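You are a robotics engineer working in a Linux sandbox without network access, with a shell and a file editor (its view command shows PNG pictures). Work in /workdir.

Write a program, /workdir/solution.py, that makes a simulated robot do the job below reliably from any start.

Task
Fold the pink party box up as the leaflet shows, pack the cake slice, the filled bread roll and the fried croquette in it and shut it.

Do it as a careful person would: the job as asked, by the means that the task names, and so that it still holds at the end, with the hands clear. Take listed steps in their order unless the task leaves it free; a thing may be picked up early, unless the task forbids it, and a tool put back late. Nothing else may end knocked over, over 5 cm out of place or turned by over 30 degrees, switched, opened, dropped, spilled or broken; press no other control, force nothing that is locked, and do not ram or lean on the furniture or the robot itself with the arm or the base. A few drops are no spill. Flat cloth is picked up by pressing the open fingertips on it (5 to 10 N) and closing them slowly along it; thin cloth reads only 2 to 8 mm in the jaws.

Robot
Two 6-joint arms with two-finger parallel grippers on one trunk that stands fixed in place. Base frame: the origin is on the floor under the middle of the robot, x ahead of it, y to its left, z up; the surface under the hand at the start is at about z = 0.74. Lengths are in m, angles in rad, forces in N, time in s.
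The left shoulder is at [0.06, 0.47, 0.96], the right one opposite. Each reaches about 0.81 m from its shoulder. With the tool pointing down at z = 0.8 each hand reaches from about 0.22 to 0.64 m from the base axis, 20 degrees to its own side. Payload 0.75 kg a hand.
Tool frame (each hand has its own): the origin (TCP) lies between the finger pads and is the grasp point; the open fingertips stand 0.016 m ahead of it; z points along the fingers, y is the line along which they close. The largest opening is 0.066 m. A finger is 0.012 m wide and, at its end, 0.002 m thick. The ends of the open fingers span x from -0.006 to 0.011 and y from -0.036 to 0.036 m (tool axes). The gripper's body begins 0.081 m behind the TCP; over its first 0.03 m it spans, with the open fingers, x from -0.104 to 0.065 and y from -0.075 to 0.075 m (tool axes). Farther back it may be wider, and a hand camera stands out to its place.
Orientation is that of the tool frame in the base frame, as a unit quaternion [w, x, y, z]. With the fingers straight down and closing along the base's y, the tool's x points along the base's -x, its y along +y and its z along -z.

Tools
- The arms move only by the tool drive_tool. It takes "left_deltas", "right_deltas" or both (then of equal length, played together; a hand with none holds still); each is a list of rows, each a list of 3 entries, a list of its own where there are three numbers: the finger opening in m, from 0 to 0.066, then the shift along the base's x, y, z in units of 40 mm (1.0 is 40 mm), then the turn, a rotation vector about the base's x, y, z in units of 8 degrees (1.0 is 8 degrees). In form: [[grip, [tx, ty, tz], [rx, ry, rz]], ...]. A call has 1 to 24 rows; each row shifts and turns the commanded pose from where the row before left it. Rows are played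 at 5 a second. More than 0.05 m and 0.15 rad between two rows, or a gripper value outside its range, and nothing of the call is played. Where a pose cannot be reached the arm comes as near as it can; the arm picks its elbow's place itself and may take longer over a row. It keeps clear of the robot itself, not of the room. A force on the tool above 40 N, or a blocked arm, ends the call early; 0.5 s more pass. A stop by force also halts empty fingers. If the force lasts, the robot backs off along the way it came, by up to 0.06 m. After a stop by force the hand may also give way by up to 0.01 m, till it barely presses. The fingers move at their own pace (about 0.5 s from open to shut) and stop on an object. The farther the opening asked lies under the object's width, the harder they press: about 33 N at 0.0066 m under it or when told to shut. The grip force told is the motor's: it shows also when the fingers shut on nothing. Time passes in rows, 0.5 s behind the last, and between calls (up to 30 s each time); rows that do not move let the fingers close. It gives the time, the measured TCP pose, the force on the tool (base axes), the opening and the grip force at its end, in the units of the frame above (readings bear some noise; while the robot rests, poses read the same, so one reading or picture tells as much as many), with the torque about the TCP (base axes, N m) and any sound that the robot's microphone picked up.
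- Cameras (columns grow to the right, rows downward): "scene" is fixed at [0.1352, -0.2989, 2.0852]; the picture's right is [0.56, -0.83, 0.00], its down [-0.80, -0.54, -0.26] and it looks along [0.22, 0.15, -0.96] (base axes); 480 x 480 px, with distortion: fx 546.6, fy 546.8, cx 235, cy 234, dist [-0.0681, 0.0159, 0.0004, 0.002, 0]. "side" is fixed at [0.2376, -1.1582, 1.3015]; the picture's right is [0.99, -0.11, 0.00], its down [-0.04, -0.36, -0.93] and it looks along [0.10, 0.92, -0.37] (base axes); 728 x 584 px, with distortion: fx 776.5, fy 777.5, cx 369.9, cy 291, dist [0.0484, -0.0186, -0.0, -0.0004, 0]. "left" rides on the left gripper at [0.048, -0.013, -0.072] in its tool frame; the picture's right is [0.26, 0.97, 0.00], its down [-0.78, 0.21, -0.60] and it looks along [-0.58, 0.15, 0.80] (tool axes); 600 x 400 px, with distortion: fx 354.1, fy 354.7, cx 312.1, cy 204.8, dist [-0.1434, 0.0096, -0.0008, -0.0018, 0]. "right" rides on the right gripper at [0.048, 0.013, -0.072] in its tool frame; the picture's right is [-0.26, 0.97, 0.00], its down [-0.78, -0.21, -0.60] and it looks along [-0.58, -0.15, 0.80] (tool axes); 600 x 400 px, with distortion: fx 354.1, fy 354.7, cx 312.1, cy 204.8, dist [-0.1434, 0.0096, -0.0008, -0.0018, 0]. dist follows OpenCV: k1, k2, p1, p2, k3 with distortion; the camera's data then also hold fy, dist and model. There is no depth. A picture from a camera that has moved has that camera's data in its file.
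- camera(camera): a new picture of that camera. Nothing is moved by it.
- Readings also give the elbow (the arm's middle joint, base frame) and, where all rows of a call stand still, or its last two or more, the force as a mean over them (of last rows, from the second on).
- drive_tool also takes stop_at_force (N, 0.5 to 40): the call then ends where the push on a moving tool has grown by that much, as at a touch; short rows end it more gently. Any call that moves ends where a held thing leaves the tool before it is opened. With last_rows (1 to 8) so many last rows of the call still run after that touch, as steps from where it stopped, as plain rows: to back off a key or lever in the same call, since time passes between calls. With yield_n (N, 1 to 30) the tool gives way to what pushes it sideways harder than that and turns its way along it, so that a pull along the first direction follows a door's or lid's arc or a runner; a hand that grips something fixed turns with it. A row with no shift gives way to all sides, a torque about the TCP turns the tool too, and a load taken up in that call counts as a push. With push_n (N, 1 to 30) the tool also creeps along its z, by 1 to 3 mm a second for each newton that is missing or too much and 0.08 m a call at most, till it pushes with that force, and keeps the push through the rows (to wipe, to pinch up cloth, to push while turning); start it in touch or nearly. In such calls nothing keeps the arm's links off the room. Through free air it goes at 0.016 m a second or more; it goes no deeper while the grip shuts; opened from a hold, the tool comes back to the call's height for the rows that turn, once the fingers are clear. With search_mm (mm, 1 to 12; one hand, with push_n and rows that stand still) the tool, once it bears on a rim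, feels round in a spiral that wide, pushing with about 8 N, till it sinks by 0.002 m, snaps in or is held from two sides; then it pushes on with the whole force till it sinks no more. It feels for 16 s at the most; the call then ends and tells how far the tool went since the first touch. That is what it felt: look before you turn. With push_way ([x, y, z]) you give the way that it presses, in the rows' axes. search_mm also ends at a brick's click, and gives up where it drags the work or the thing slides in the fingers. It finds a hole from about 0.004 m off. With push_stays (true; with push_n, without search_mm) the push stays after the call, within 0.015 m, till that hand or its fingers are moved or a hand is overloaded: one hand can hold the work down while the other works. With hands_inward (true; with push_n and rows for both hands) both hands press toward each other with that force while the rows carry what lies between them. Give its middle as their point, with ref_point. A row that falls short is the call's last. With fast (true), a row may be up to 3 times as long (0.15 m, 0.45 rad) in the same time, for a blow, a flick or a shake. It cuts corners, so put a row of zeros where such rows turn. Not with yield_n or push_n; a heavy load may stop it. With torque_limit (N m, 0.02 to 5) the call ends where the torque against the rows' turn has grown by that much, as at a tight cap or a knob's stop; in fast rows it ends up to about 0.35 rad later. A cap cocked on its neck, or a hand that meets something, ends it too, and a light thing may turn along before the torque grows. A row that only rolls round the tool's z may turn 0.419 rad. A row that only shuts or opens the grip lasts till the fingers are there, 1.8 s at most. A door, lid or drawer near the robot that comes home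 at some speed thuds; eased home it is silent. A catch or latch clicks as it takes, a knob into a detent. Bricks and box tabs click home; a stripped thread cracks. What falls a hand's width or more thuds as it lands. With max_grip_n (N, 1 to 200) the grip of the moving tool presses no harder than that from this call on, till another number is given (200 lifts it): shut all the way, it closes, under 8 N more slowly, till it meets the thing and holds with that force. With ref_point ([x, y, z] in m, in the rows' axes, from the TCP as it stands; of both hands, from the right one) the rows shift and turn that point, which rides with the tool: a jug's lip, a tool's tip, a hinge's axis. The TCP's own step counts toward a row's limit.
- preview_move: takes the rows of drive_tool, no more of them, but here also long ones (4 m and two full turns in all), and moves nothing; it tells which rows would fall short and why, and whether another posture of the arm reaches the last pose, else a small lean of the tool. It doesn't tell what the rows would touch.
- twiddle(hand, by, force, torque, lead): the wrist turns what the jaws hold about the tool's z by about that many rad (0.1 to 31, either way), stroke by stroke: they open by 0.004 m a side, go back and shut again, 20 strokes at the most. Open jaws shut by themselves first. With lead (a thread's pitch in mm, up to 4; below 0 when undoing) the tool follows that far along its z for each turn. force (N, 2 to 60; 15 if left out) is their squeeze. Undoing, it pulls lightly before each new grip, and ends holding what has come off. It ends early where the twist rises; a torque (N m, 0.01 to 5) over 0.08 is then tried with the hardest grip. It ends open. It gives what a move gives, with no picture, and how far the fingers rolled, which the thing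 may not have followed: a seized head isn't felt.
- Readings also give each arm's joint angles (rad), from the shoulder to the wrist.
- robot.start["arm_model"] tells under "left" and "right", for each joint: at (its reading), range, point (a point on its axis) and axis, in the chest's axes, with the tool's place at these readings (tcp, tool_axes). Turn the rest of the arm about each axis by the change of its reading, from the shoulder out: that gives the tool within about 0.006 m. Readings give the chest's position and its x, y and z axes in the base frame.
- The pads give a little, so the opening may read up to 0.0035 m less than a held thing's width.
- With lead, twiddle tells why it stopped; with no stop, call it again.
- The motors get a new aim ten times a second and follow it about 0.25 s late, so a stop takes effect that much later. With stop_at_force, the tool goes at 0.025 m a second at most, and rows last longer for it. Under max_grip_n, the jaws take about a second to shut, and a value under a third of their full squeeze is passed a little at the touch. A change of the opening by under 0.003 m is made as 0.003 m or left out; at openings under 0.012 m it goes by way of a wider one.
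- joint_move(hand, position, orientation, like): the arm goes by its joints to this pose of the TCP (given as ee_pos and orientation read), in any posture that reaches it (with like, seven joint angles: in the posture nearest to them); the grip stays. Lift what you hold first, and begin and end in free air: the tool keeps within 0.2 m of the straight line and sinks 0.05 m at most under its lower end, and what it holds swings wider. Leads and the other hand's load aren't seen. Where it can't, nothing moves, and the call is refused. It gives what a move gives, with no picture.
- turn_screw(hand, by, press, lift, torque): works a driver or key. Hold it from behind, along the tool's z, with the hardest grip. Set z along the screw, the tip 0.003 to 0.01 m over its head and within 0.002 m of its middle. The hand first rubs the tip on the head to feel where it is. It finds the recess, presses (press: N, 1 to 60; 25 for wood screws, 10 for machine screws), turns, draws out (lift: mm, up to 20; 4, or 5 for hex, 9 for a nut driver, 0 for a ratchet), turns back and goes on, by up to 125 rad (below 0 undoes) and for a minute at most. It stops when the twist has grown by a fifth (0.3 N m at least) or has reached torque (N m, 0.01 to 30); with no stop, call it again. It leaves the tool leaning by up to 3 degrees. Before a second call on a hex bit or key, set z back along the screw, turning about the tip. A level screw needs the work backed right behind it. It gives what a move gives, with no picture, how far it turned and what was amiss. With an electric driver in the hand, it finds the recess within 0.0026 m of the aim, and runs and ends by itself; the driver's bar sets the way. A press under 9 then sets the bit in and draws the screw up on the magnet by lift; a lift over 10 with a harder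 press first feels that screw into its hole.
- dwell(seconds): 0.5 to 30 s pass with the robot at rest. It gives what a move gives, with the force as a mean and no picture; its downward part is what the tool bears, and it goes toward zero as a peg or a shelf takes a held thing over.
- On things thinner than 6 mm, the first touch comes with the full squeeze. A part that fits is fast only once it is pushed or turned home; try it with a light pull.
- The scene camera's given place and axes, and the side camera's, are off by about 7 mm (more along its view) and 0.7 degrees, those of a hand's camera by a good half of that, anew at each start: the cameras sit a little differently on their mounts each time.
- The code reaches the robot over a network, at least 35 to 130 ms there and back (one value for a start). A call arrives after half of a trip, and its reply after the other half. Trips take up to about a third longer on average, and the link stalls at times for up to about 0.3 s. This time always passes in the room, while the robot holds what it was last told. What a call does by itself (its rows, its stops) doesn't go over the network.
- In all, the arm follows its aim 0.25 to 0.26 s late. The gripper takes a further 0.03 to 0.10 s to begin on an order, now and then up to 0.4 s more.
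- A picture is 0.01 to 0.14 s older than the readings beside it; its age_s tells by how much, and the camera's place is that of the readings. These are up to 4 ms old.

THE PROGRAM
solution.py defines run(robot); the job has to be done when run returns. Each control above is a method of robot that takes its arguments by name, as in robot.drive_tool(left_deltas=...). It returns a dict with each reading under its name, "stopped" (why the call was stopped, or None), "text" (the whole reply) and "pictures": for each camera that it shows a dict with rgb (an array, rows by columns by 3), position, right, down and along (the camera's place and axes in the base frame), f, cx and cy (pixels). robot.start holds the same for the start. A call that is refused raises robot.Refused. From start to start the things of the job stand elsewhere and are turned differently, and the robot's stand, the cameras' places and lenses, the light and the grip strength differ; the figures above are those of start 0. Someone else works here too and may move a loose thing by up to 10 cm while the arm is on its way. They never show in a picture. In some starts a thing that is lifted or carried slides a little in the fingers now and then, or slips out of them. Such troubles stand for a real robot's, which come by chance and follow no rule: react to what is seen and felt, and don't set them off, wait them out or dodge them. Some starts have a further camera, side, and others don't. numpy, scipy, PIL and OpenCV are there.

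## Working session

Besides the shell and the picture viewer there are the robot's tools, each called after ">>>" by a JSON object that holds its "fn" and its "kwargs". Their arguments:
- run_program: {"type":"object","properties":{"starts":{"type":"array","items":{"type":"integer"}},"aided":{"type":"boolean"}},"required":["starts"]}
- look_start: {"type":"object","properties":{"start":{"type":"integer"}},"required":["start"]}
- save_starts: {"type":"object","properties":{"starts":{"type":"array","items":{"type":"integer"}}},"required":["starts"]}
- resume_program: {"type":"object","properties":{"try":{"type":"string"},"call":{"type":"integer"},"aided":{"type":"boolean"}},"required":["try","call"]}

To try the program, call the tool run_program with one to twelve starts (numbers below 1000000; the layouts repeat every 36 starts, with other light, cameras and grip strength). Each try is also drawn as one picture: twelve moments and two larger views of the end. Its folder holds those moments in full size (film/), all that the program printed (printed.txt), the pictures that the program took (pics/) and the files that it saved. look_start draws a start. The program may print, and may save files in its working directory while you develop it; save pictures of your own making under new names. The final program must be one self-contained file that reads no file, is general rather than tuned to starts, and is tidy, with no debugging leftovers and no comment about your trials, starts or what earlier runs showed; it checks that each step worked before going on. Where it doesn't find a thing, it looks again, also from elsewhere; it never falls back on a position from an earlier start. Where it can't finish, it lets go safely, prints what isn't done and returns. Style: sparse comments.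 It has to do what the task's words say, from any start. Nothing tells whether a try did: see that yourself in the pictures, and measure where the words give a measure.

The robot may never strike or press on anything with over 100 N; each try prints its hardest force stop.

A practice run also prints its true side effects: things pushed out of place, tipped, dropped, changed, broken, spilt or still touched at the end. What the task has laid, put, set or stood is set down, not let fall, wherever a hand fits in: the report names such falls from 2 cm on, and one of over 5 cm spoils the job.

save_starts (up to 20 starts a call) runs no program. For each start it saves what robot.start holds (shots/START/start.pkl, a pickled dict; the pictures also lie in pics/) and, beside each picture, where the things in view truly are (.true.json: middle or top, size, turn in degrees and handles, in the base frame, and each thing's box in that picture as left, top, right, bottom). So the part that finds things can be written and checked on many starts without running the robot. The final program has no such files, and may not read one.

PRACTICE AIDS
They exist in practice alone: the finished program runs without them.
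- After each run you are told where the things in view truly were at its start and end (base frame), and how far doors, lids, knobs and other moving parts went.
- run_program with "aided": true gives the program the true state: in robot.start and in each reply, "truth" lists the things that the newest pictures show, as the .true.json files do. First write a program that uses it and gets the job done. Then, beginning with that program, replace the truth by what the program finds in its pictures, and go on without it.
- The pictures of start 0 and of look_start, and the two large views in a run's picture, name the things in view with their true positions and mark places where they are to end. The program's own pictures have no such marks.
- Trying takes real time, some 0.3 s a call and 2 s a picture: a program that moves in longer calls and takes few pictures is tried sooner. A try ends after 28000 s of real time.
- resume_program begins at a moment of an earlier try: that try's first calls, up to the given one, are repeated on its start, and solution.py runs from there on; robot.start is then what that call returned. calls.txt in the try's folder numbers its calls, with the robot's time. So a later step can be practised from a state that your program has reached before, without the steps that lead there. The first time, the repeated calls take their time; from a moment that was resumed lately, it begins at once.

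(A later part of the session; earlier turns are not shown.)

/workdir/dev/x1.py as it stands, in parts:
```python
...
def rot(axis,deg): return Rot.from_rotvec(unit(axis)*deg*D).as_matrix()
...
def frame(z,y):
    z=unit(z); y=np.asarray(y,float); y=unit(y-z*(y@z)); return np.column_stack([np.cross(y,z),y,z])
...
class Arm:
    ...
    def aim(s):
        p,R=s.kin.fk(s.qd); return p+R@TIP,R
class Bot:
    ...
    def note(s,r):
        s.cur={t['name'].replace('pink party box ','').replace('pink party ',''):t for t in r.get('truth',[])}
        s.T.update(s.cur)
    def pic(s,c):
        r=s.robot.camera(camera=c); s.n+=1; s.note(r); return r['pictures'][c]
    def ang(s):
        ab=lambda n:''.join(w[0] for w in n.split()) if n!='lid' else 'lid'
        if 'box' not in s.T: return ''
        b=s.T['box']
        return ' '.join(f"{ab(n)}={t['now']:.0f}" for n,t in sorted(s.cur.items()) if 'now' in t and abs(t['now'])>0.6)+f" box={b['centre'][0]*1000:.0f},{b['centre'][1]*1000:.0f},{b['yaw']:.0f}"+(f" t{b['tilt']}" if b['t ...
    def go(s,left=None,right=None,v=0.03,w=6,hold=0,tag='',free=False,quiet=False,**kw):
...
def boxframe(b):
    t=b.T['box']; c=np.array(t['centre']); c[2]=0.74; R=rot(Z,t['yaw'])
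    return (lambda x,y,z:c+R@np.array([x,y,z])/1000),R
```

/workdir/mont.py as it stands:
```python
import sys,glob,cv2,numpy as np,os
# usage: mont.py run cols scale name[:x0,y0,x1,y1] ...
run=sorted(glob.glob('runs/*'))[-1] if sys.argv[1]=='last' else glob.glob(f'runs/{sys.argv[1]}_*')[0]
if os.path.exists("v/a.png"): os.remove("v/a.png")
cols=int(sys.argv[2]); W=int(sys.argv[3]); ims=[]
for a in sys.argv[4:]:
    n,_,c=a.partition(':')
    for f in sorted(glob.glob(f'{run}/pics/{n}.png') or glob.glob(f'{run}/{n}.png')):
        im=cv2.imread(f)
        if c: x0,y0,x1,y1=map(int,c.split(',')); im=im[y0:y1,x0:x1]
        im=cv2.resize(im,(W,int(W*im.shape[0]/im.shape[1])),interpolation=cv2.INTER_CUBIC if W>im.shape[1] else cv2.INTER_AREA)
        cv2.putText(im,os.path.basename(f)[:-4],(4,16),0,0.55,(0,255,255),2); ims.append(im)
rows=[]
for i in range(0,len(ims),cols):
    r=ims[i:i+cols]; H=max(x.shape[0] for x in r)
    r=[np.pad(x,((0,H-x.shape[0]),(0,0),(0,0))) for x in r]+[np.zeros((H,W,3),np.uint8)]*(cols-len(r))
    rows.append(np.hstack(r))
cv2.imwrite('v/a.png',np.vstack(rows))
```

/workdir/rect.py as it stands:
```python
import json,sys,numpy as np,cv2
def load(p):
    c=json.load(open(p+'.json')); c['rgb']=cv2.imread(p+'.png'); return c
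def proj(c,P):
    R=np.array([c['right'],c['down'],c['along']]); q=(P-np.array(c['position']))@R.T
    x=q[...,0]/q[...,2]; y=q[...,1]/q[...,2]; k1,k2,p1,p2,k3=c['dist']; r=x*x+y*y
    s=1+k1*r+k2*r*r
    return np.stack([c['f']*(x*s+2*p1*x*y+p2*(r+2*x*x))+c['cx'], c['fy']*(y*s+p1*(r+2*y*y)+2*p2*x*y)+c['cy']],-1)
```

>>> {"fn": "run_program", "kwargs": {"starts": [0], "aided": true}}

```text
start 0: the program ran to its end; ended at 70 s after 25 calls; force stops 0; side effects: cajita is still touched; picture: runs/009_start0/film.png
truly, at the start (base frame, m): pink party box middle [0.442, 0.023, 0.741], turned 6.0 degrees; cake slice middle [0.299, -0.232, 0.754], turned -64.0 degrees; pink party box inside top [0.442, 0.025, 0.743], turned 6.0 degrees; filled bread roll middle [0.508, -0.228, 0.754], turned -114.0 degrees; fried croquette middle [0.609, -0.286, 0.75], turned 136.0 degrees; pink party box left side middle [0.332, 0.012, 0.741], turned to -0.0 degrees (shut 90.0, open 0.0); pink party box inner wall middle [0.459, -0.136, 0.741], turned to -0.0 degrees (shut 90.0, open 0.0); pink party box left front ear middle [0.342, -0.08, 0.741], turned to -0.0 degrees (shut 90.0, open 0.0); pink party box left back ear middle [0.322, 0.104, 0.741], turned to 0.0 degrees (shut 90.0, open 0.0); pink party box wall top middle [0.455, -0.104, 0.741], turned to -0.0 degrees (shut 90.0, open 0.0); pink party box front wall middle [0.452, -0.072, 0.741], turned to -0.0 degrees (shut 90.0, open 0.0); pink party box back wall middle [0.432, 0.119, 0.741], turned to -0.0 degrees (shut 90.0, open 0.0); pink party box left lid wing middle [0.324, 0.201, 0.741], turned to 0.0 degrees (shut 90.0, open 0.0); pink party box lid middle [0.422, 0.209, 0.741], turned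 to -0.0 degrees (shut 90.0, open 0.0); pink party box right side middle [0.552, 0.035, 0.741], turned to -0.0 degrees (shut 90.0, open 0.0); pink party box right front ear middle [0.562, -0.057, 0.741], turned to -0.0 degrees (shut 90.0, open 0.0)
truly, at the end (base frame, m): pink party box middle [0.443, 0.022, 0.741], turned 7.0 degrees; cake slice middle [0.299, -0.232, 0.754], turned -64.0 degrees; pink party box inside top [0.443, 0.024, 0.743], turned 7.0 degrees; filled bread roll middle [0.508, -0.228, 0.754], turned -114.0 degrees; fried croquette middle [0.609, -0.286, 0.75], turned 136.0 degrees; pink party box back wall middle [0.432, 0.118, 0.741], turned to 0.0 degrees (shut 90.0, open 0.0); pink party box left side middle [0.333, 0.01, 0.742], turned to 0.6 degrees (shut 90.0, open 0.0); pink party box left front ear middle [0.344, -0.082, 0.742], turned to 0.0 degrees (shut 90.0, open 0.0); pink party box right back ear middle [0.542, 0.127, 0.742], turned to 0.0 degrees (shut 90.0, open 0.0); pink party box right side middle [0.553, 0.035, 0.742], turned to 0.0 degrees (shut 90.0, open 0.0); pink party box lid middle [0.422, 0.207, 0.742], turned to -0.0 degrees (shut 90.0, open 0.0); pink party box left back ear middle [0.323, 0.102, 0.742], turned to 0.0 degrees (shut 90.0, open 0.0); pink party box front wall middle [0.454, -0.073, 0.742], turned to 0.0 degrees (shut 90.0, open 0.0); pink party box right lid wing middle [0.519, 0.222, 0.742], turned to 0.0 degrees (shut 90.0, open 0.0); pink party box wall top middle [0.458, -0.105, 0.742], turned to -0.0 degrees (shut 90.0, open 0.0); pink party box right front ear middle [0.564, -0.057, 0.742], turned to -0.0 degrees (shut 90.0, open 0.0)
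truly, parts that move: pink party box left side turns from 90 (shut) to 0 (open) degrees: -0 at the start, -0 to 3.1 on the way, 0.6 at the end; pink party box inner wall turns from 90 (shut) to 0 (open) degrees: -0 at the start, -0 to -0 on the way, 0 at the end; pink party box left front ear turns from 90 (shut) to 0 (open) degrees: -0 at the start, -0 to -0 on the way, 0 at the end; pink party box left back ear turns from 90 (shut) to 0 (open) degrees: 0 at the start, 0 to 0 on the way, 0 at the end; pink party box wall top turns from 90 (shut) to 0 (open) degrees: -0 at the start, -0 to -0 on the way, -0 at the end; pink party box front wall turns from 90 (shut) to 0 (open) degrees: -0 at the start, -0 to -0 on the way, 0 at the end; pink party box back wall turns from 90 (shut) to 0 (open) degrees: -0 at the start, -0 to -0 on the way, 0 at the end; pink party box left lid wing turns from 90 (shut) to 0 (open) degrees: 0 at the start, 0 to 0 on the way, 0 at the end
#1  l: e=[2.2 0.5 1.5] r=0.3 F=[-6  4  2] g=0.0 r: e=[ 1.  -0.2  3.9] r=0.6 F=[-2 -6  1] g=0.0  |  box=442,23,6
#2  l: e=[-3.2  1.9 -2. ] r=0.7 F=[-4  3  3] g=0.0 r: e=[ 0.3 -1.1  0.8] r=0.3 F=[1 1 4] g=0.0  |  box=442,23,6
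#3  l: e=[ 1.1 -1.  -3.1] r=0.3 F=[ 0  3 21] g=0.0 r: e=[0.5 1.4 0.9] r=0.2 F=[-2 -8  6] g=0.0  |  box=442,23,6
#5  r: e=[1.4 2.2 1.2] r=0.5 F=[-5 -5  2] g=0.0  |  box=442,23,6
#6 a5 r: e=[ 1.1  1.9 -1. ] r=0.2 F=[-4  3 -6] g=0.0  | ls=3 box=443,23,6
#7 a10 r: e=[12.  -3.  -0.3] r=1.1 F=[ 0  0 -4] g=0.0  |  box=443,23,7
#8 a20 r: e=[10.2 -3.8 -2.9] r=1.1 F=[ 0 -1 -4] g=0.0  |  box=443,23,7
#9 a30 r: e=[ 7.5 -4.3 -5.2] r=1.0 F=[-1  0 -5] g=0.0  |  box=443,23,7
#10 a45 r: e=[ 5.7 -6.5 -8.8] r=1.2 F=[-1  0 -6] g=0.0  |  box=443,23,7
#11 a60 r: e=[0.5 0.6 0.1] r=0.5 F=[-5 -6  2] g=0.0  |  box=443,23,7
#12 a75 r: e=[ 0.3  1.2 -0.4] r=0.4 F=[-4 -7  2] g=0.0  |  box=443,23,7
#14 a90 r: e=[ 1.3  1.  -0.4] r=0.4 F=[-5 -7  2] g=0.0  |  box=443,23,7
#15 back r: e=[ 0.3  2.3 -1.5] r=0.5 F=[1 1 2] g=0.0  |  box=443,23,7
#16 a110 r: e=[ 1.6 -0.   0.2] r=0.3 F=[-3 -5  2] g=0.0  |  box=443,23,7
#17 back r: e=[-0.2  0.8 -2.1] r=0.3 F=[1 2 2] g=0.0  |  box=443,23,7
#18 a130 r: e=[0.8 1.4 0.6] r=0.2 F=[-5 -6  3] g=0.0  |  box=443,23,7
#19 back r: e=[-0.7  1.1 -2.2] r=0.3 F=[2 1 2] g=0.0  |  box=443,23,7
#20 a150 r: e=[0.7 1.9 1.3] r=0.3 F=[-6 -6  2] g=0.0  |  box=443,23,7
#21 back r: e=[-0.5  0.7 -2.5] r=0.3 F=[3 2 1] g=0.0  |  box=443,23,7
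 box=443,23,7
 box=443,22,7
 box=443,22,7
```

```bash
cd /workdir; R=$(ls -d runs/* | tail -1); head -5 $R/printed.txt; python3 mont.py last 3 500 '0[0-9][1-9]_side:250,150,600,450' '0[1-9]0_side:250,150,600,450'
```

```text
#1  l: e=[2.2 0.5 1.5] r=0.3 F=[-6  4  2] g=0.0 r: e=[ 1.  -0.2  3.9] r=0.6 F=[-2 -6  1] g=0.0  |  box=442,23,6
#2  l: e=[-3.2  1.9 -2. ] r=0.7 F=[-4  3  3] g=0.0 r: e=[ 0.3 -1.1  0.8] r=0.3 F=[1 1 4] g=0.0  |  box=442,23,6
#3  l: e=[ 1.1 -1.  -3.1] r=0.3 F=[ 0  3 21] g=0.0 r: e=[0.5 1.4 0.9] r=0.2 F=[-2 -8  6] g=0.0  |  box=442,23,6
#5  r: e=[1.4 2.2 1.2] r=0.5 F=[-5 -5  2] g=0.0  |  box=442,23,6
#6 a5 r: e=[ 1.1  1.9 -1. ] r=0.2 F=[-4  3 -6] g=0.0  | ls=3 box=443,23,6
```

View /workdir/v/a.png

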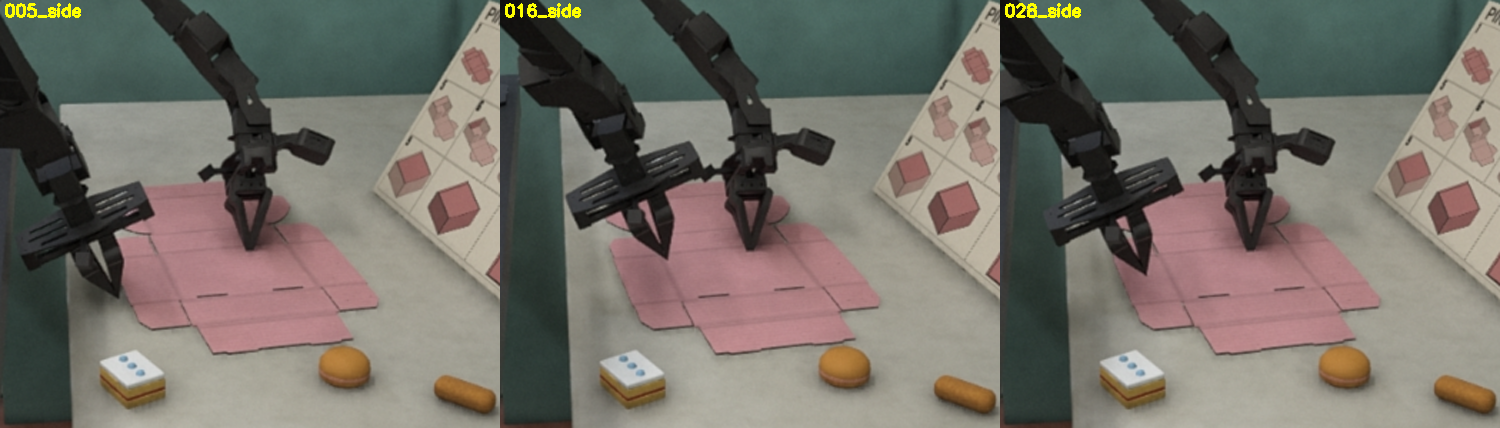

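```bash
cd /workdir; cat > dev/e3.py <<'E'
def run(robot):
    b=Bot(robot); B,Rb=boxframe(b)
    RL=rot(X,-35)@frame(-Z,Y)
    RR=Rb@frame(-Z,-X)
    b.go(left=(B(50,50,60),RL,0.0),right=(B(-150,-40,100),RR,0.0),free=True,quiet=True)
    b.go(left=(B(50,50,15),),right=(B(-150,-40,15),),v=0.015,free=True,quiet=True)
    b.go(left=[(B(50,50,3),),(None,None,None,[0,0,-10])],v=0.004)
    b.pic('side')
    def arc(a,r,f=0): return (B(-81.5-r*np.cos(a*D),-40,r*np.sin(a*D)),None,None,Rb@[f*np.cos(a*D),0,-f*np.sin(a*D)])
    for lean,f in((0,5),(10,5),(0,9),(-10,7)):
        B,Rb=boxframe(b); RR=Rb@rot(Y,-lean)@frame(-Z,-X)
        b.go(right=(B(-150,-40,20),RR),quiet=True,free=True)
        b.go(right=[(B(-146,-40,0),),(B(-142,-40,0),None,None,[0,0,-1]),(None,None,None,Rb@[f,0,-1])],v=0.004,tag=f'lean{lean} f{f}')
        for a in (3,6,10,15,20,30,45):
            b.go(right=arc(a,60,f),v=0.004,tag=f'a{a}')
            if a>=10 and b.T['left side']['now']<1: break
        else: break
    else: return
    for a in (60,75):
        b.go(right=arc(a,50),v=0.004,tag=f'a{a}')
    b.pic('side')
    for a in (90,110,130):
        b.go(right=[arc(a-15,46),arc(a,46)],v=0.008,tag=f'a{a}')
        b.go(right=[arc(a-30,46),arc(60,46),arc(30,46)],v=0.008,hold=3,tag=f'back')
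    b.pic('side')
    for i in range(2):
        b.note(robot.dwell(seconds=10)); print(b.ang())
E
cat dev/x1.py dev/e3.py > solution.py
```

```text
(no output)
```

>>> {"fn": "run_program", "kwargs": {"starts": [0], "aided": true}}

```text
start 0: the program ran to its end; ended at 69 s after 35 calls; force stops 0; side effects: cajita is still touched; picture: runs/010_start0/film.png
truly, at the start (base frame, m): pink party box middle [0.442, 0.023, 0.741], turned 6.0 degrees; cake slice middle [0.299, -0.232, 0.754], turned -64.0 degrees; pink party box inside top [0.442, 0.025, 0.743], turned 6.0 degrees; filled bread roll middle [0.508, -0.228, 0.754], turned -114.0 degrees; fried croquette middle [0.609, -0.286, 0.75], turned 136.0 degrees; pink party box left side middle [0.332, 0.012, 0.741], turned to -0.0 degrees (shut 90.0, open 0.0); pink party box inner wall middle [0.459, -0.136, 0.741], turned to -0.0 degrees (shut 90.0, open 0.0); pink party box left front ear middle [0.342, -0.08, 0.741], turned to -0.0 degrees (shut 90.0, open 0.0); pink party box left back ear middle [0.322, 0.104, 0.741], turned to 0.0 degrees (shut 90.0, open 0.0); pink party box wall top middle [0.455, -0.104, 0.741], turned to -0.0 degrees (shut 90.0, open 0.0); pink party box front wall middle [0.452, -0.072, 0.741], turned to -0.0 degrees (shut 90.0, open 0.0); pink party box back wall middle [0.432, 0.119, 0.741], turned to -0.0 degrees (shut 90.0, open 0.0); pink party box left lid wing middle [0.324, 0.201, 0.741], turned to 0.0 degrees (shut 90.0, open 0.0); pink party box lid middle [0.422, 0.209, 0.741], turned to -0.0 degrees (shut 90.0, open 0.0); pink party box right side middle [0.552, 0.035, 0.741], turned to -0.0 degrees (shut 90.0, open 0.0); pink party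 box right front ear middle [0.562, -0.057, 0.741], turned to -0.0 degrees (shut 90.0, open 0.0)
truly, at the end (base frame, m): pink party box middle [0.448, 0.023, 0.741], turned 8.0 degrees; cake slice middle [0.299, -0.232, 0.754], turned -64.0 degrees; pink party box inside top [0.447, 0.024, 0.743], turned 8.0 degrees; filled bread roll middle [0.508, -0.228, 0.754], turned -114.0 degrees; fried croquette middle [0.609, -0.286, 0.75], turned 136.0 degrees; pink party box left side middle [0.338, 0.007, 0.742], turned to 1.2 degrees (shut 90.0, open 0.0); pink party box back wall middle [0.434, 0.118, 0.741], turned to 0.0 degrees (shut 90.0, open 0.0); pink party box right back ear middle [0.544, 0.13, 0.742], turned to 0.0 degrees (shut 90.0, open 0.0); pink party box left front ear middle [0.351, -0.084, 0.742], turned to 0.0 degrees (shut 90.0, open 0.0); pink party box right side middle [0.557, 0.038, 0.742], turned to 0.0 degrees (shut 90.0, open 0.0); pink party box left back ear middle [0.325, 0.099, 0.742], turned to 0.0 degrees (shut 90.0, open 0.0); pink party box right lid wing middle [0.519, 0.224, 0.742], turned to 0.0 degrees (shut 90.0, open 0.0); pink party box lid middle [0.422, 0.207, 0.742], turned to -0.0 degrees (shut 90.0, open 0.0); pink party box front wall middle [0.461, -0.072, 0.742], turned to 0.0 degrees (shut 90.0, open 0.0); pink party box right front ear middle [0.57, -0.054, 0.742], turned to 0.0 degrees (shut 90.0, open 0.0); pink party box wall top middle [0.466, -0.104, 0.742], turned to -0.0 degrees (shut 90.0, open 0.0)
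truly, parts that move: pink party box left side turns from 90 (shut) to 0 (open) degrees: -0 at the start, -0 to 2.4 on the way, 1.2 at the end; pink party box inner wall turns from 90 (shut) to 0 (open) degrees: -0 at the start, -0 to -0 on the way, -0 at the end; pink party box left front ear turns from 90 (shut) to 0 (open) degrees: -0 at the start, -0 to -0 on the way, 0 at the end; pink party box left back ear turns from 90 (shut) to 0 (open) degrees: 0 at the start, 0 to 0 on the way, 0 at the end; pink party box wall top turns from 90 (shut) to 0 (open) degrees: -0 at the start, -0 to -0 on the way, -0 at the end; pink party box front wall turns from 90 (shut) to 0 (open) degrees: -0 at the start, -0 to -0 on the way, 0 at the end; pink party box back wall turns from 90 (shut) to 0 (open) degrees: -0 at the start, -0 to -0 on the way, 0 at the end; pink party box left lid wing turns from 90 (shut) to 0 (open) degrees: 0 at the start, 0 to 0 on the way, 0 at the end
#3  l: e=[ 0.4 -1.2 -3. ] r=0.6 F=[-7  5 20] g=0.0  |  box=442,23,6
#6 lean0 f5 r: e=[13.5 -1.9  4.5] r=1.4 F=[-3 -5  1] g=0.0  |  box=442,23,6
#7 a3 r: e=[14.   0.3  5.7] r=1.7 F=[ 0  0 -4] g=0.0  |  box=442,23,6
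#8 a6 r: e=[14.   0.1  4.5] r=1.7 F=[ 0  1 -4] g=0.0  |  box=442,23,6
#9 a10 r: e=[13.7  0.3  4.6] r=1.9 F=[ 2  3 -4] g=0.0  |  box=442,23,6
#11 lean10 f5 r: e=[10.9 -1.6  3.3] r=0.8 F=[-5 -6  2] g=0.0  |  box=443,23,7
#12 a3 r: e=[16.6 -1.8  3.7] r=1.6 F=[ 0  1 -5] g=0.0  |  box=443,23,6
#13 a6 r: e=[17.2 -1.2  4.5] r=1.7 F=[ 1  3 -4] g=0.0  |  box=443,23,6
#14 a10 r: e=[16.9 -0.7  4.4] r=2.0 F=[ 2  4 -4] g=0.0  |  box=443,23,6
#16 lean0 f9 r: e=[ 4.5 -0.1  0.5] r=0.2 F=[-12 -12   2] g=0.0  |  box=445,23,7
#17 a3 r: e=[ 5.3 -0.7 -2.2] r=0.5 F=[-8 -4 -4] g=0.0  |  box=447,23,7
#18 a6 r: e=[ 5.8  0.1 -2.9] r=0.7 F=[-5  1 -4] g=0.0  | ls=2 box=447,23,8
#19 a10 r: e=[25.5 -6.3  1. ] r=2.3 F=[ 1  0 -4] g=0.0  | ls=1 box=448,23,8
#20 a15 r: e=[24.5 -6.3 -0.3] r=2.3 F=[ 2  2 -4] g=0.0  | ls=1 box=448,23,8
#21 a20 r: e=[21.8 -8.4 -3.4] r=2.0 F=[ 1  0 -4] g=0.0  | ls=1 box=448,23,8
#22 a30 r: e=[17.8 -8.2 -4.9] r=1.6 F=[-1  0 -3] g=0.0  | ls=1 box=448,23,8
#23 a45 r: e=[ 12.7 -10.   -9.5] r=1.4 F=[-3 -2 -3] g=0.0  | ls=1 box=448,23,8
#24 a60 r: e=[ 0.3 -0.3 -0.5] r=0.6 F=[-5 -8  1] g=0.0  | ls=1 box=448,23,8
#25 a75 r: e=[0.2 0.6 1.1] r=0.4 F=[-6 -8  1] g=0.0  | ls=1 box=448,23,8
#27 a90 r: e=[ 0.5 -0.1  0.8] r=0.3 F=[-7 -9  1] g=0.0  | ls=1 box=448,23,8
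#28 back r: e=[-1.5 -0.2 -1.8] r=0.4 F=[ 5  8 -4] g=0.0  | ls=1 box=448,23,8
#29 a110 r: e=[0.5 0.2 2.3] r=0.5 F=[-7 -9  2] g=0.0  | ls=1 box=448,23,8
#30 back r: e=[-0.3  0.6 -0.7] r=0.3 F=[ 5  9 -4] g=0.0  | ls=1 box=448,23,8
#31 a130 r: e=[-0.4  0.7  1.3] r=0.4 F=[-7 -9  1] g=0.0  | ls=1 box=448,23,8
#32 back r: e=[ 0.2 -0.6 -1.3] r=0.3 F=[ 7  9 -4] g=0.0  | ls=1 box=448,23,8
ls=1 box=448,23,8
ls=1 box=448,23,8
```

```bash
cd /workdir; cat >> rect.py <<'E'
def unproj(c,uv,z):
    K=np.array([[c['f'],0,c['cx']],[0,c['fy'],c['cy']],[0,0,1]])
    n=cv2.undistortPoints(np.array(uv,float).reshape(-1,1,2),K,np.array(c['dist'],float)).reshape(-1,2)
    d=np.c_[n,np.ones(len(n))]@np.array([c['right'],c['down'],c['along']]); p=np.array(c['position'])
    return p+d*((z-p[2])/d[:,2])[:,None]
E
python3 - <<'E'
from rect import *
c=load('shots/0/pics/000_scene'); print(unproj(c,[(355,407),(60,207),(479,195)],0.74)); print(unproj(c,[(300,402),(32,216)],0.833))
c=load('shots/0/pics/000_side'); print(unproj(c,[(305,580),(293,223)],0.74)); print(unproj(c,[(238,580),(262,204)],0.833))
E
cat > dev/e3.py <<'E'
def run(robot):
    b=Bot(robot); B,Rb=boxframe(b)
    RL=rot(Rb@X,-35)@Rb@frame(-Z,X)
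    RR=Rb@frame(-Z,-X)
    b.go(left=(B(20,40,60),RL,0.066),free=True,quiet=True)
    b.go(left=(B(20,40,15),),v=0.015,free=True,quiet=True)
    b.go(left=[(B(20,40,3),),(None,None,None,[0,0,-4])],v=0.004)
    P,R=b.a['left'].aim()
    b.go(left=(P+[-0.075,0,0],rot(Z,-6)@R,None,[-2,0,-4]),v=0.006,tag='drag')
    b.go(left=(None,None,None,[0,0,-8]))
    B,Rb=boxframe(b); b.pic('side')
    def arc(a,r,f=0): return (B(-81.5-r*np.cos(a*D),-50,r*np.sin(a*D)),None,None,Rb@[f*np.cos(a*D),0,-f*np.sin(a*D)])
    RR=Rb@rot(X,45)@frame(-Z,-X)@rot(Z,0)
    RR=Rb@rot(X,40)@frame(-Z,Y)
    b.go(right=(B(-150,-150,60),RR,0.0),quiet=True,free=True)
    b.go(right=(B(-155,-125,10),),v=0.01,free=True); b.pic('side'); b.pic('right')
E
cat dev/x1.py dev/e3.py > solution.py
```

```text
[[ 0.24653868 -0.56566857  0.74      ]
 [ 0.24893385  0.32657559  0.74      ]
 [ 0.88728358 -0.5688363   0.74      ]]
[[ 0.18099366 -0.44027747  0.833     ]
 [ 0.18491269  0.32648578  0.833     ]]
[[ 0.24185262 -0.52590022  0.74      ]
 [ 0.25336795  0.74741506  0.74      ]]
[[ 0.18502921 -0.624053    0.833     ]
 [ 0.18306896  0.59264203  0.833     ]]
```

>>> {"fn": "run_program", "kwargs": {"starts": [0], "aided": true}}

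```text
start 0: the program ran to its end; ended at 15 s after 10 calls; force stops 0; side effects: cajita is still touched; picture: runs/011_start0/film.png
truly, at the start (base frame, m): pink party box middle [0.442, 0.023, 0.741], turned 6.0 degrees; cake slice middle [0.299, -0.232, 0.754], turned -64.0 degrees; pink party box inside top [0.442, 0.025, 0.743], turned 6.0 degrees; filled bread roll middle [0.508, -0.228, 0.754], turned -114.0 degrees; fried croquette middle [0.609, -0.286, 0.75], turned 136.0 degrees; pink party box left side middle [0.332, 0.012, 0.741], turned to -0.0 degrees (shut 90.0, open 0.0); pink party box inner wall middle [0.459, -0.136, 0.741], turned to -0.0 degrees (shut 90.0, open 0.0); pink party box left front ear middle [0.342, -0.08, 0.741], turned to -0.0 degrees (shut 90.0, open 0.0); pink party box left back ear middle [0.322, 0.104, 0.741], turned to 0.0 degrees (shut 90.0, open 0.0); pink party box wall top middle [0.455, -0.104, 0.741], turned to -0.0 degrees (shut 90.0, open 0.0); pink party box front wall middle [0.452, -0.072, 0.741], turned to -0.0 degrees (shut 90.0, open 0.0); pink party box back wall middle [0.432, 0.119, 0.741], turned to -0.0 degrees (shut 90.0, open 0.0); pink party box left lid wing middle [0.324, 0.201, 0.741], turned to 0.0 degrees (shut 90.0, open 0.0); pink party box lid middle [0.422, 0.209, 0.741], turned to -0.0 degrees (shut 90.0, open 0.0); pink party box right side middle [0.552, 0.035, 0.741], turned to -0.0 degrees (shut 90.0, open 0.0); pink party box right front ear middle [0.562, -0.057, 0.741], turned to -0.0 degrees (shut 90.0, open 0.0)
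truly, at the end (base frame, m): pink party box middle [0.385, 0.025, 0.741], turned 6.0 degrees; cake slice middle [0.299, -0.232, 0.754], turned -64.0 degrees; pink party box inside top [0.385, 0.027, 0.743], turned 6.0 degrees; filled bread roll middle [0.508, -0.228, 0.754], turned -114.0 degrees; fried croquette middle [0.609, -0.286, 0.75], turned 136.0 degrees; pink party box back wall middle [0.374, 0.121, 0.741], turned to 0.0 degrees (shut 90.0, open 0.0); pink party box left front ear middle [0.285, -0.079, 0.742], turned to 0.0 degrees (shut 90.0, open 0.0); pink party box right back ear middle [0.484, 0.13, 0.742], turned to 0.0 degrees (shut 90.0, open 0.0); pink party box right side middle [0.495, 0.038, 0.742], turned to 0.0 degrees (shut 90.0, open 0.0); pink party box left back ear middle [0.265, 0.105, 0.742], turned to 0.0 degrees (shut 90.0, open 0.0); pink party box left side middle [0.275, 0.013, 0.742], turned to 0.0 degrees (shut 90.0, open 0.0); pink party box lid middle [0.364, 0.21, 0.742], turned to -0.0 degrees (shut 90.0, open 0.0); pink party box front wall middle [0.396, -0.07, 0.742], turned to 0.0 degrees (shut 90.0, open 0.0); pink party box wall top middle [0.399, -0.102, 0.742], turned to 0.0 degrees (shut 90.0, open 0.0); pink party box inner wall middle [0.403, -0.134, 0.742], turned to 0.0 degrees (shut 90.0, open 0.0); pink party box right lid wing middle [0.462, 0.224, 0.742], turned to 0.0 degrees (shut 90.0, open 0.0)
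truly, parts that move: pink party box left side turns from 90 (shut) to 0 (open) degrees: -0 at the start, -0 to -0 on the way, 0 at the end; pink party box inner wall turns from 90 (shut) to 0 (open) degrees: -0 at the start, -0 to -0 on the way, 0 at the end; pink party box left front ear turns from 90 (shut) to 0 (open) degrees: -0 at the start, -0 to -0 on the way, 0 at the end; pink party box left back ear turns from 90 (shut) to 0 (open) degrees: 0 at the start, 0 to 0 on the way, 0 at the end; pink party box wall top turns from 90 (shut) to 0 (open) degrees: -0 at the start, -0 to -0 on the way, 0 at the end; pink party box front wall turns from 90 (shut) to 0 (open) degrees: -0 at the start, -0 to -0 on the way, 0 at the end; pink party box back wall turns from 90 (shut) to 0 (open) degrees: -0 at the start, -0 to -0 on the way, 0 at the end; pink party box left lid wing turns from 90 (shut) to 0 (open) degrees: 0 at the start, 0 to 0 on the way, 0 at the end
#3  l: e=[ 0.  -3.   2.1] r=0.7 F=[-5  6 13] g=66.1  |  box=442,22,6
#4 drag l: e=[8.9 1.  2.3] r=1.4 F=[ 8 -2  6] g=65.7  |  box=386,25,6
#5  l: e=[7.6 0.6 2.3] r=1.1 F=[ 6  0 12] g=65.7  |  box=385,25,6
#8  r: e=[ 3.1 -0.2 -0.9] r=0.6 F=[-2 -3  4] g=0.0  |  box=385,25,6
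```

```bash
cd /workdir; python3 mont.py last 2 600 '0[0-9][1-9]_side:200,150,600,450' '0[1-9]0_side:200,150,600,450'
```

```text
(no output)
```

View /workdir/v/a.png

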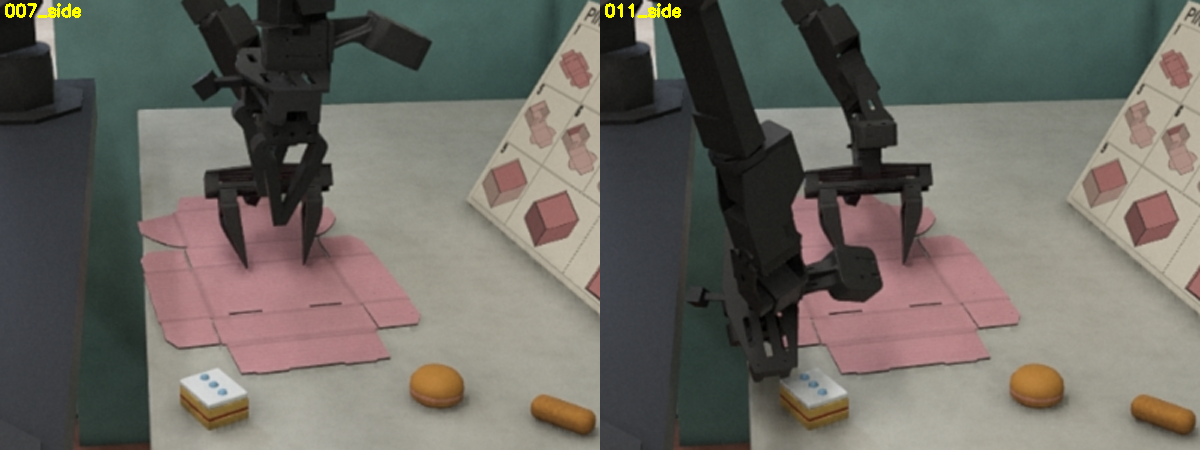

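```bash
cd /workdir; cat > dev/e3.py <<'E'
def run(robot):
    b=Bot(robot); B,Rb=boxframe(b)
    RL=rot(X,-35)@frame(-Z,Y)
    RR=Rb@frame(-Z,Y)
    b.go(left=(B(0,55,60),RL,0.0),right=(B(0,-200,100),RR,0.0),free=True,quiet=True)
    b.go(left=(B(0,55,15),),right=(B(0,-200,15),),v=0.015,free=True,quiet=True)
    b.go(left=[(B(0,55,3),),(None,None,None,[0,0,-10])],v=0.004)
    b.pic('side')
    B,Rb=boxframe(b)
    def arc(a,r,f=0): return (B(0,-66.6-r*np.cos(a*D),r*np.sin(a*D)),None,None,Rb@[0,f*np.cos(a*D),-f*np.sin(a*D)])
    b.go(right=[(B(0,-196,0),),(B(0,-191,0),None,None,[0,0,-1]),(None,None,None,Rb@[0,4,-1])],v=0.004)
    for a in (3,6,10,15,20,25,30,40):
        b.go(right=arc(a,124-a*0.15,4),v=0.004,tag=f'a{a}')
    b.pic('side')
    b.go(right=[arc(20,140)],v=0.004,tag='release',hold=4)
    b.pic('side')
E
cat dev/x1.py dev/e3.py > solution.py
```

```text
(no output)
```

>>> {"fn": "run_program", "kwargs": {"starts": [0], "aided": true}}

```text
start 0: the program ran to its end; ended at 22 s after 16 calls; force stops 0; side effects: cajita is still touched; picture: runs/012_start0/film.png
truly, at the start (base frame, m): pink party box middle [0.442, 0.023, 0.741], turned 6.0 degrees; cake slice middle [0.299, -0.232, 0.754], turned -64.0 degrees; pink party box inside top [0.442, 0.025, 0.743], turned 6.0 degrees; filled bread roll middle [0.508, -0.228, 0.754], turned -114.0 degrees; fried croquette middle [0.609, -0.286, 0.75], turned 136.0 degrees; pink party box left side middle [0.332, 0.012, 0.741], turned to -0.0 degrees (shut 90.0, open 0.0); pink party box inner wall middle [0.459, -0.136, 0.741], turned to -0.0 degrees (shut 90.0, open 0.0); pink party box left front ear middle [0.342, -0.08, 0.741], turned to -0.0 degrees (shut 90.0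, open 0.0); pink party box left back ear middle [0.322, 0.104, 0.741], turned to 0.0 degrees (shut 90.0, open 0.0); pink party box wall top middle [0.455, -0.104, 0.741], turned to -0.0 degrees (shut 90.0, open 0.0); pink party box front wall middle [0.452, -0.072, 0.741], turned to -0.0 degrees (shut 90.0, open 0.0); pink party box back wall middle [0.432, 0.119, 0.741], turned to -0.0 degrees (shut 90.0, open 0.0); pink party box left lid wing middle [0.324, 0.201, 0.741], turned to 0.0 degrees (shut 90.0, open 0.0); pink party box lid middle [0.422, 0.209, 0.741], turned to -0.0 degrees (shut 90.0, open 0.0); pink party box right side middle [0.552, 0.035, 0.741], turned to -0.0 degrees (shut 90.0, open 0.0); pink party box right front ear middle [0.562, -0.057, 0.741], turned to -0.0 degrees (shut 90.0, open 0.0)
truly, at the end (base frame, m): pink party box middle [0.443, 0.023, 0.741], turned 6.0 degrees; cake slice middle [0.299, -0.232, 0.754], turned -64.0 degrees; pink party box inside top [0.443, 0.024, 0.743], turned 6.0 degrees; filled bread roll middle [0.508, -0.228, 0.754], turned -114.0 degrees; fried croquette middle [0.609, -0.286, 0.75], turned 136.0 degrees; pink party box back wall middle [0.433, 0.118, 0.741], turned to 0.0 degrees (shut 90.0, open 0.0); pink party box inner wall middle [0.46, -0.136, 0.742], turned to 0.9 degrees (shut 90.0, open 0.0); pink party box wall top middle [0.456, -0.105, 0.742], turned to 0.7 degrees (shut 90.0, open 0.0); pink party box right back ear middle [0.543, 0.127, 0.742], turned to 0.0 degrees (shut 90.0, open 0.0); pink party box front wall middle [0.453, -0.072, 0.741], turned to -0.0 degrees (shut 90.0, open 0.0); pink party box left back ear middle [0.323, 0.103, 0.742], turned to 0.0 degrees (shut 90.0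, open 0.0); pink party box lid middle [0.423, 0.208, 0.742], turned to -0.0 degrees (shut 90.0, open 0.0); pink party box right side middle [0.553, 0.035, 0.742], turned to 0.0 degrees (shut 90.0, open 0.0); pink party box left side middle [0.333, 0.011, 0.742], turned to 0.0 degrees (shut 90.0, open 0.0); pink party box right lid wing middle [0.52, 0.222, 0.742], turned to -0.0 degrees (shut 90.0, open 0.0); pink party box left front ear middle [0.343, -0.081, 0.742], turned to -0.0 degrees (shut 90.0, open 0.0)
truly, parts that move: pink party box left side turns from 90 (shut) to 0 (open) degrees: -0 at the start, -0 to -0 on the way, 0 at the end; pink party box inner wall turns from 90 (shut) to 0 (open) degrees: -0 at the start, -0 to 2.9 on the way, 0.9 at the end; pink party box left front ear turns from 90 (shut) to 0 (open) degrees: -0 at the start, -0 to -0 on the way, -0 at the end; pink party box left back ear turns from 90 (shut) to 0 (open) degrees: 0 at the start, 0 to 0 on the way, 0 at the end; pink party box wall top turns from 90 (shut) to 0 (open) degrees: -0 at the start, -0 to 3.3 on the way, 0.7 at the end; pink party box front wall turns from 90 (shut) to 0 (open) degrees: -0 at the start, -0 to 5.5 on the way, -0 at the end; pink party box back wall turns from 90 (shut) to 0 (open) degrees: -0 at the start, -0 to -0 on the way, 0 at the end; pink party box left lid wing turns from 90 (shut) to 0 (open) degrees: 0 at the start, 0 to 0 on the way, 0 at the end
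#3  l: e=[-0.3 -0.1 -2.9] r=0.2 F=[-6  6 22] g=0.0  |  box=442,23,6
#5  r: e=[ 1.  -3.   0.7] r=0.7 F=[ -6 -10   9] g=0.0  |  box=442,23,6
#6 a3 r: e=[ 0.7 -0.2 -2.1] r=0.5 F=[ 3 -2 -4] g=0.0  | fw=1 box=442,23,6
#7 a6 r: e=[ 1.  -0.5 -3. ] r=0.4 F=[ 2 -3 -4] g=0.0  | fw=3 iw=2 wt=2 box=442,23,6
#8 a10 r: e=[ 1.2 -1.1 -2.5] r=0.4 F=[ 3 -3 -5] g=0.0  | fw=6 iw=3 wt=3 box=442,23,6
#9 a15 r: e=[-5.8  9.  -3.2] r=1.1 F=[ 0 -1 -4] g=0.0  | iw=1 wt=1 box=442,23,6
#10 a20 r: e=[-5.3  7.1 -4.3] r=1.1 F=[ 0 -1 -4] g=0.0  | iw=1 wt=1 box=442,23,6
#11 a25 r: e=[-6.1  6.9 -4.1] r=1.1 F=[-1 -1 -5] g=0.0  | iw=1 wt=1 box=442,23,6
#12 a30 r: e=[-6.2  7.  -5.8] r=1.2 F=[ 0  0 -4] g=0.0  | iw=1 wt=1 box=443,23,6
#13 a40 r: e=[-5.9  6.9 -5.3] r=1.1 F=[-2 -3 -3] g=0.0  | iw=1 wt=1 box=443,23,6
#15 release r: e=[-1.  -1.  -2.7] r=0.3 F=[ 3  3 -3] g=0.0  | iw=1 wt=1 box=443,23,6
```

```bash
cd /workdir; cat > dev/e3.py <<'E'
def run(robot):
    b=Bot(robot); B,Rb=boxframe(b)
    RL=rot(X,-35)@frame(-Z,Y)
    RR=Rb@frame(-Z,-X)
    b.go(left=(B(55,45,60),RL,0.0),right=(B(-120,-30,100),RR,0.066),free=True,quiet=True)
    b.go(left=(B(55,45,15),),right=(B(-120,-30,25),),v=0.015,free=True,quiet=True)
    b.go(left=[(B(55,45,3),),(None,None,None,[0,0,-12])],v=0.004,quiet=True)
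    b.pic('side')
    def at(x,z,F=None): return (B(x,-30,z)-RR[:,1]*0.033,RR,None,F)
    def arc(a,r,f=0): return at(-81.5-r*np.cos(a*D),r*np.sin(a*D),Rb@[f*np.cos(a*D),0,-f*np.sin(a*D)])
    for lean,f in((8,3),(15,3),(15,6),(25,5),(8,7)):
        B,Rb=boxframe(b); RR=Rb@rot(Y,-lean)@frame(-Z,-X)
        b.go(right=at(-150,15),quiet=True,free=True)
        b.go(right=[at(-147,0),at(-147,0,[0,0,-2]),at(-139,0,[0,0,-2]),at(-139,0,Rb@[f,0,-1])],v=0.004,tag=f'lean{lean} f{f}')
        if lean==8 and f==3: b.pic('right')
        for a in (4,8,12,20,30,45):
            b.go(right=arc(a,58,f),v=0.004,tag=f'a{a}')
            if a>=8 and b.T['left side']['now']<2: break
        else: break
    else: return
    b.pic('side'); b.pic('right')
E
cat dev/x1.py dev/e3.py > solution.py
```

```text
(no output)
```

>>> {"fn": "run_program", "kwargs": {"starts": [0], "aided": true}}

```text
start 0: the program ran to its end; ended at 41 s after 31 calls; force stops 0; side effects: cajita is still touched; picture: runs/013_start0/film.png
truly, at the start (base frame, m): pink party box middle [0.442, 0.023, 0.741], turned 6.0 degrees; cake slice middle [0.299, -0.232, 0.754], turned -64.0 degrees; pink party box inside top [0.442, 0.025, 0.743], turned 6.0 degrees; filled bread roll middle [0.508, -0.228, 0.754], turned -114.0 degrees; fried croquette middle [0.609, -0.286, 0.75], turned 136.0 degrees; pink party box left side middle [0.332, 0.012, 0.741], turned to -0.0 degrees (shut 90.0, open 0.0); pink party box inner wall middle [0.459, -0.136, 0.741], turned to -0.0 degrees (shut 90.0, open 0.0); pink party box left front ear middle [0.342, -0.08, 0.741], turned to -0.0 degrees (shut 90.0, open 0.0); pink party box left back ear middle [0.322, 0.104, 0.741], turned to 0.0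 degrees (shut 90.0, open 0.0); pink party box wall top middle [0.455, -0.104, 0.741], turned to -0.0 degrees (shut 90.0, open 0.0); pink party box front wall middle [0.452, -0.072, 0.741], turned to -0.0 degrees (shut 90.0, open 0.0); pink party box back wall middle [0.432, 0.119, 0.741], turned to -0.0 degrees (shut 90.0, open 0.0); pink party box left lid wing middle [0.324, 0.201, 0.741], turned to 0.0 degrees (shut 90.0, open 0.0); pink party box lid middle [0.422, 0.209, 0.741], turned to -0.0 degrees (shut 90.0, open 0.0); pink party box right side middle [0.552, 0.035, 0.741], turned to -0.0 degrees (shut 90.0, open 0.0); pink party box right front ear middle [0.562, -0.057, 0.741], turned to -0.0 degrees (shut 90.0, open 0.0)
truly, at the end (base frame, m): pink party box middle [0.448, 0.021, 0.741], turned 9.0 degrees; cake slice middle [0.299, -0.232, 0.754], turned -64.0 degrees; pink party box inside top [0.448, 0.023, 0.743], turned 9.0 degrees; filled bread roll middle [0.508, -0.228, 0.754], turned -114.0 degrees; fried croquette middle [0.609, -0.286, 0.75], turned 136.0 degrees; pink party box left side middle [0.339, 0.004, 0.742], turned to -0.0 degrees (shut 90.0, open 0.0); pink party box right back ear middle [0.543, 0.13, 0.742], turned to 0.0 degrees (shut 90.0, open 0.0); pink party box left front ear middle [0.354, -0.087, 0.742], turned to 0.0 degrees (shut 90.0, open 0.0); pink party box right side middle [0.558, 0.038, 0.742], turned to 0.0 degrees (shut 90.0, open 0.0); pink party box back wall middle [0.434, 0.116, 0.742], turned to 0.0 degrees (shut 90.0, open 0.0); pink party box front wall middle [0.463, -0.073, 0.742], turned to 0.0 degrees (shut 90.0, open 0.0); pink party box left back ear middle [0.325, 0.096, 0.742], turned to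 0.0 degrees (shut 90.0, open 0.0); pink party box wall top middle [0.468, -0.105, 0.742], turned to 0.0 degrees (shut 90.0, open 0.0); pink party box right lid wing middle [0.516, 0.224, 0.742], turned to 0.0 degrees (shut 90.0, open 0.0); pink party box lid middle [0.42, 0.205, 0.742], turned to -0.0 degrees (shut 90.0, open 0.0); pink party box right front ear middle [0.572, -0.053, 0.742], turned to 0.0 degrees (shut 90.0, open 0.0)
truly, parts that move: pink party box left side turns from 90 (shut) to 0 (open) degrees: -0 at the start, -0 to 7.9 on the way, -0 at the end; pink party box inner wall turns from 90 (shut) to 0 (open) degrees: -0 at the start, -0 to -0 on the way, -0 at the end; pink party box left front ear turns from 90 (shut) to 0 (open) degrees: -0 at the start, -0 to -0 on the way, 0 at the end; pink party box left back ear turns from 90 (shut) to 0 (open) degrees: 0 at the start, 0 to 0 on the way, 0 at the end; pink party box wall top turns from 90 (shut) to 0 (open) degrees: -0 at the start, -0 to -0 on the way, 0 at the end; pink party box front wall turns from 90 (shut) to 0 (open) degrees: -0 at the start, -0 to -0 on the way, 0 at the end; pink party box back wall turns from 90 (shut) to 0 (open) degrees: -0 at the start, -0 to -0 on the way, 0 at the end; pink party box left lid wing turns from 90 (shut) to 0 (open) degrees: 0 at the start, 0 to 0 on the way, 0 at the end
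#6 lean8 f3 r: e=[-0.3 -1.2  0.9] r=0.3 F=[-6 -6  1] g=66.1  |  box=442,23,6
#8 a4 r: e=[2.6 0.9 2.5] r=0.5 F=[ 2  6 -4] g=66.1  | ls=1 box=442,23,6
#9 a8 r: e=[ 6.8 -2.4  1.4] r=0.5 F=[ 0  0 -4] g=66.1  | ls=1 box=442,23,6
#11 lean15 f3 r: e=[-0.2  0.2 -0.4] r=0.3 F=[-7 -9  2] g=66.1  | ls=1 box=443,23,6
#12 a4 r: e=[ 0.3  0.5 -3. ] r=0.2 F=[-2  3 -5] g=66.1  | ls=2 box=443,23,6
#13 a8 r: e=[ 0.1  0.2 -4.2] r=0.2 F=[-2  1 -5] g=66.1  | ls=5 box=443,23,6
#14 a12 r: e=[ 0.   0.1 -5.1] r=0.2 F=[-3  1 -6] g=66.1  | ls=8 box=443,23,6
#15 a20 r: e=[ 8.4 -4.2 -1.7] r=1.1 F=[-1 -1 -5] g=66.1  |  box=444,23,7
#17 lean15 f6 r: e=[-0.9  0.   0.1] r=0.2 F=[-10 -10   2] g=66.1  |  box=444,23,7
#18 a4 r: e=[-0.3 -0.5 -2.6] r=0.3 F=[-5 -2 -5] g=66.1  | ls=2 box=444,22,7
#19 a8 r: e=[ 0.3 -0.9 -3.5] r=0.6 F=[-4  2 -6] g=66.1  | ls=5 box=445,22,7
#20 a12 r: e=[ 0.1 -0.6 -4.5] r=0.4 F=[-3  4 -6] g=66.1  | ls=8 box=445,22,7
#21 a20 r: e=[15.1 -7.2 -0.5] r=1.5 F=[-1 -1 -5] g=66.1  |  box=445,22,7
#23 lean25 f5 r: e=[ 0.8 -1.7  0.3] r=0.6 F=[-8 -9  2] g=66.1  |  box=446,22,8
#24 a4 r: e=[11.6 -4.1  3.3] r=1.2 F=[ 1  3 -4] g=66.1  |  box=446,22,8
#25 a8 r: e=[14.2 -4.5  3.4] r=1.2 F=[ 0  1 -4] g=66.1  |  box=446,22,8
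#27 lean8 f7 r: e=[0.3 0.1 0.4] r=0.4 F=[-11 -10   3] g=66.1  |  box=447,22,8
#28 a4 r: e=[ 0.7 -0.  -2.3] r=0.4 F=[-5  0 -4] g=66.1  | ls=2 box=447,22,8
#29 a8 r: e=[ 0.6  0.1 -4.7] r=0.4 F=[-5 -1 -6] g=66.1  | ls=4 box=447,22,8
#30 a12 r: e=[ 0.  -0.1 -6. ] r=0.4 F=[-4  3 -6] g=66.1  | ls=6 box=447,22,8
#31 a20 r: e=[14.4 -6.6 -2.6] r=1.5 F=[ 0  0 -3] g=66.1  |  box=448,21,9
```

```bash
cd /workdir; cat > dev/e3.py <<'E'
def run(robot):
    b=Bot(robot); B,Rb=boxframe(b)
    RL=rot(X,-40)@frame(-Z,Y)
    RR=Rb@frame(-Z,-X)
    b.go(left=(B(60,0,60),RL,0.0),right=(B(-140,0,100),RR,0.066),free=True,quiet=True)
    b.go(left=(B(60,0,15),),right=(B(-140,0,25),),v=0.015,free=True,quiet=True)
    b.go(left=[(B(60,0,3),),(None,None,None,[0,0,-16])],v=0.004,quiet=True)
    b.pic('side')
    def at(x,z,F=None): return (B(x,0,z)-RR[:,1]*0.033,RR,None,F)
    def arc(a,r,f=0): return at(-81.5-r*np.cos(a*D),r*np.sin(a*D),Rb@[f,0,0])
    for lean,f in((15,12),(12,16)):
        B,Rb=boxframe(b); RR=Rb@rot(Y,-lean)@frame(-Z,-X)
        b.go(right=at(-150,15),quiet=True,free=True)
        b.go(right=[at(-147,0),at(-147,0,[0,0,-2]),at(-139,0,[0,0,-2]),at(-139,0,Rb@[f,0,-2])],v=0.004,tag=f'lean{lean} f{f}')
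        for a in (4,8,12,16,20,25,30,35,40,50):
            b.go(right=arc(a,58,f*min(1,(60-a)/30)),v=0.004,tag=f'a{a}')
            if a>=8 and b.T['left side']['now']<2: break
        else: break
    else: return
    b.pic('side'); b.pic('right')
    b.go(right=arc(40,85),v=0.004,hold=3,tag='release')
    b.pic('side')
E
cat dev/x1.py dev/e3.py > solution.py
```

```text
(no output)
```

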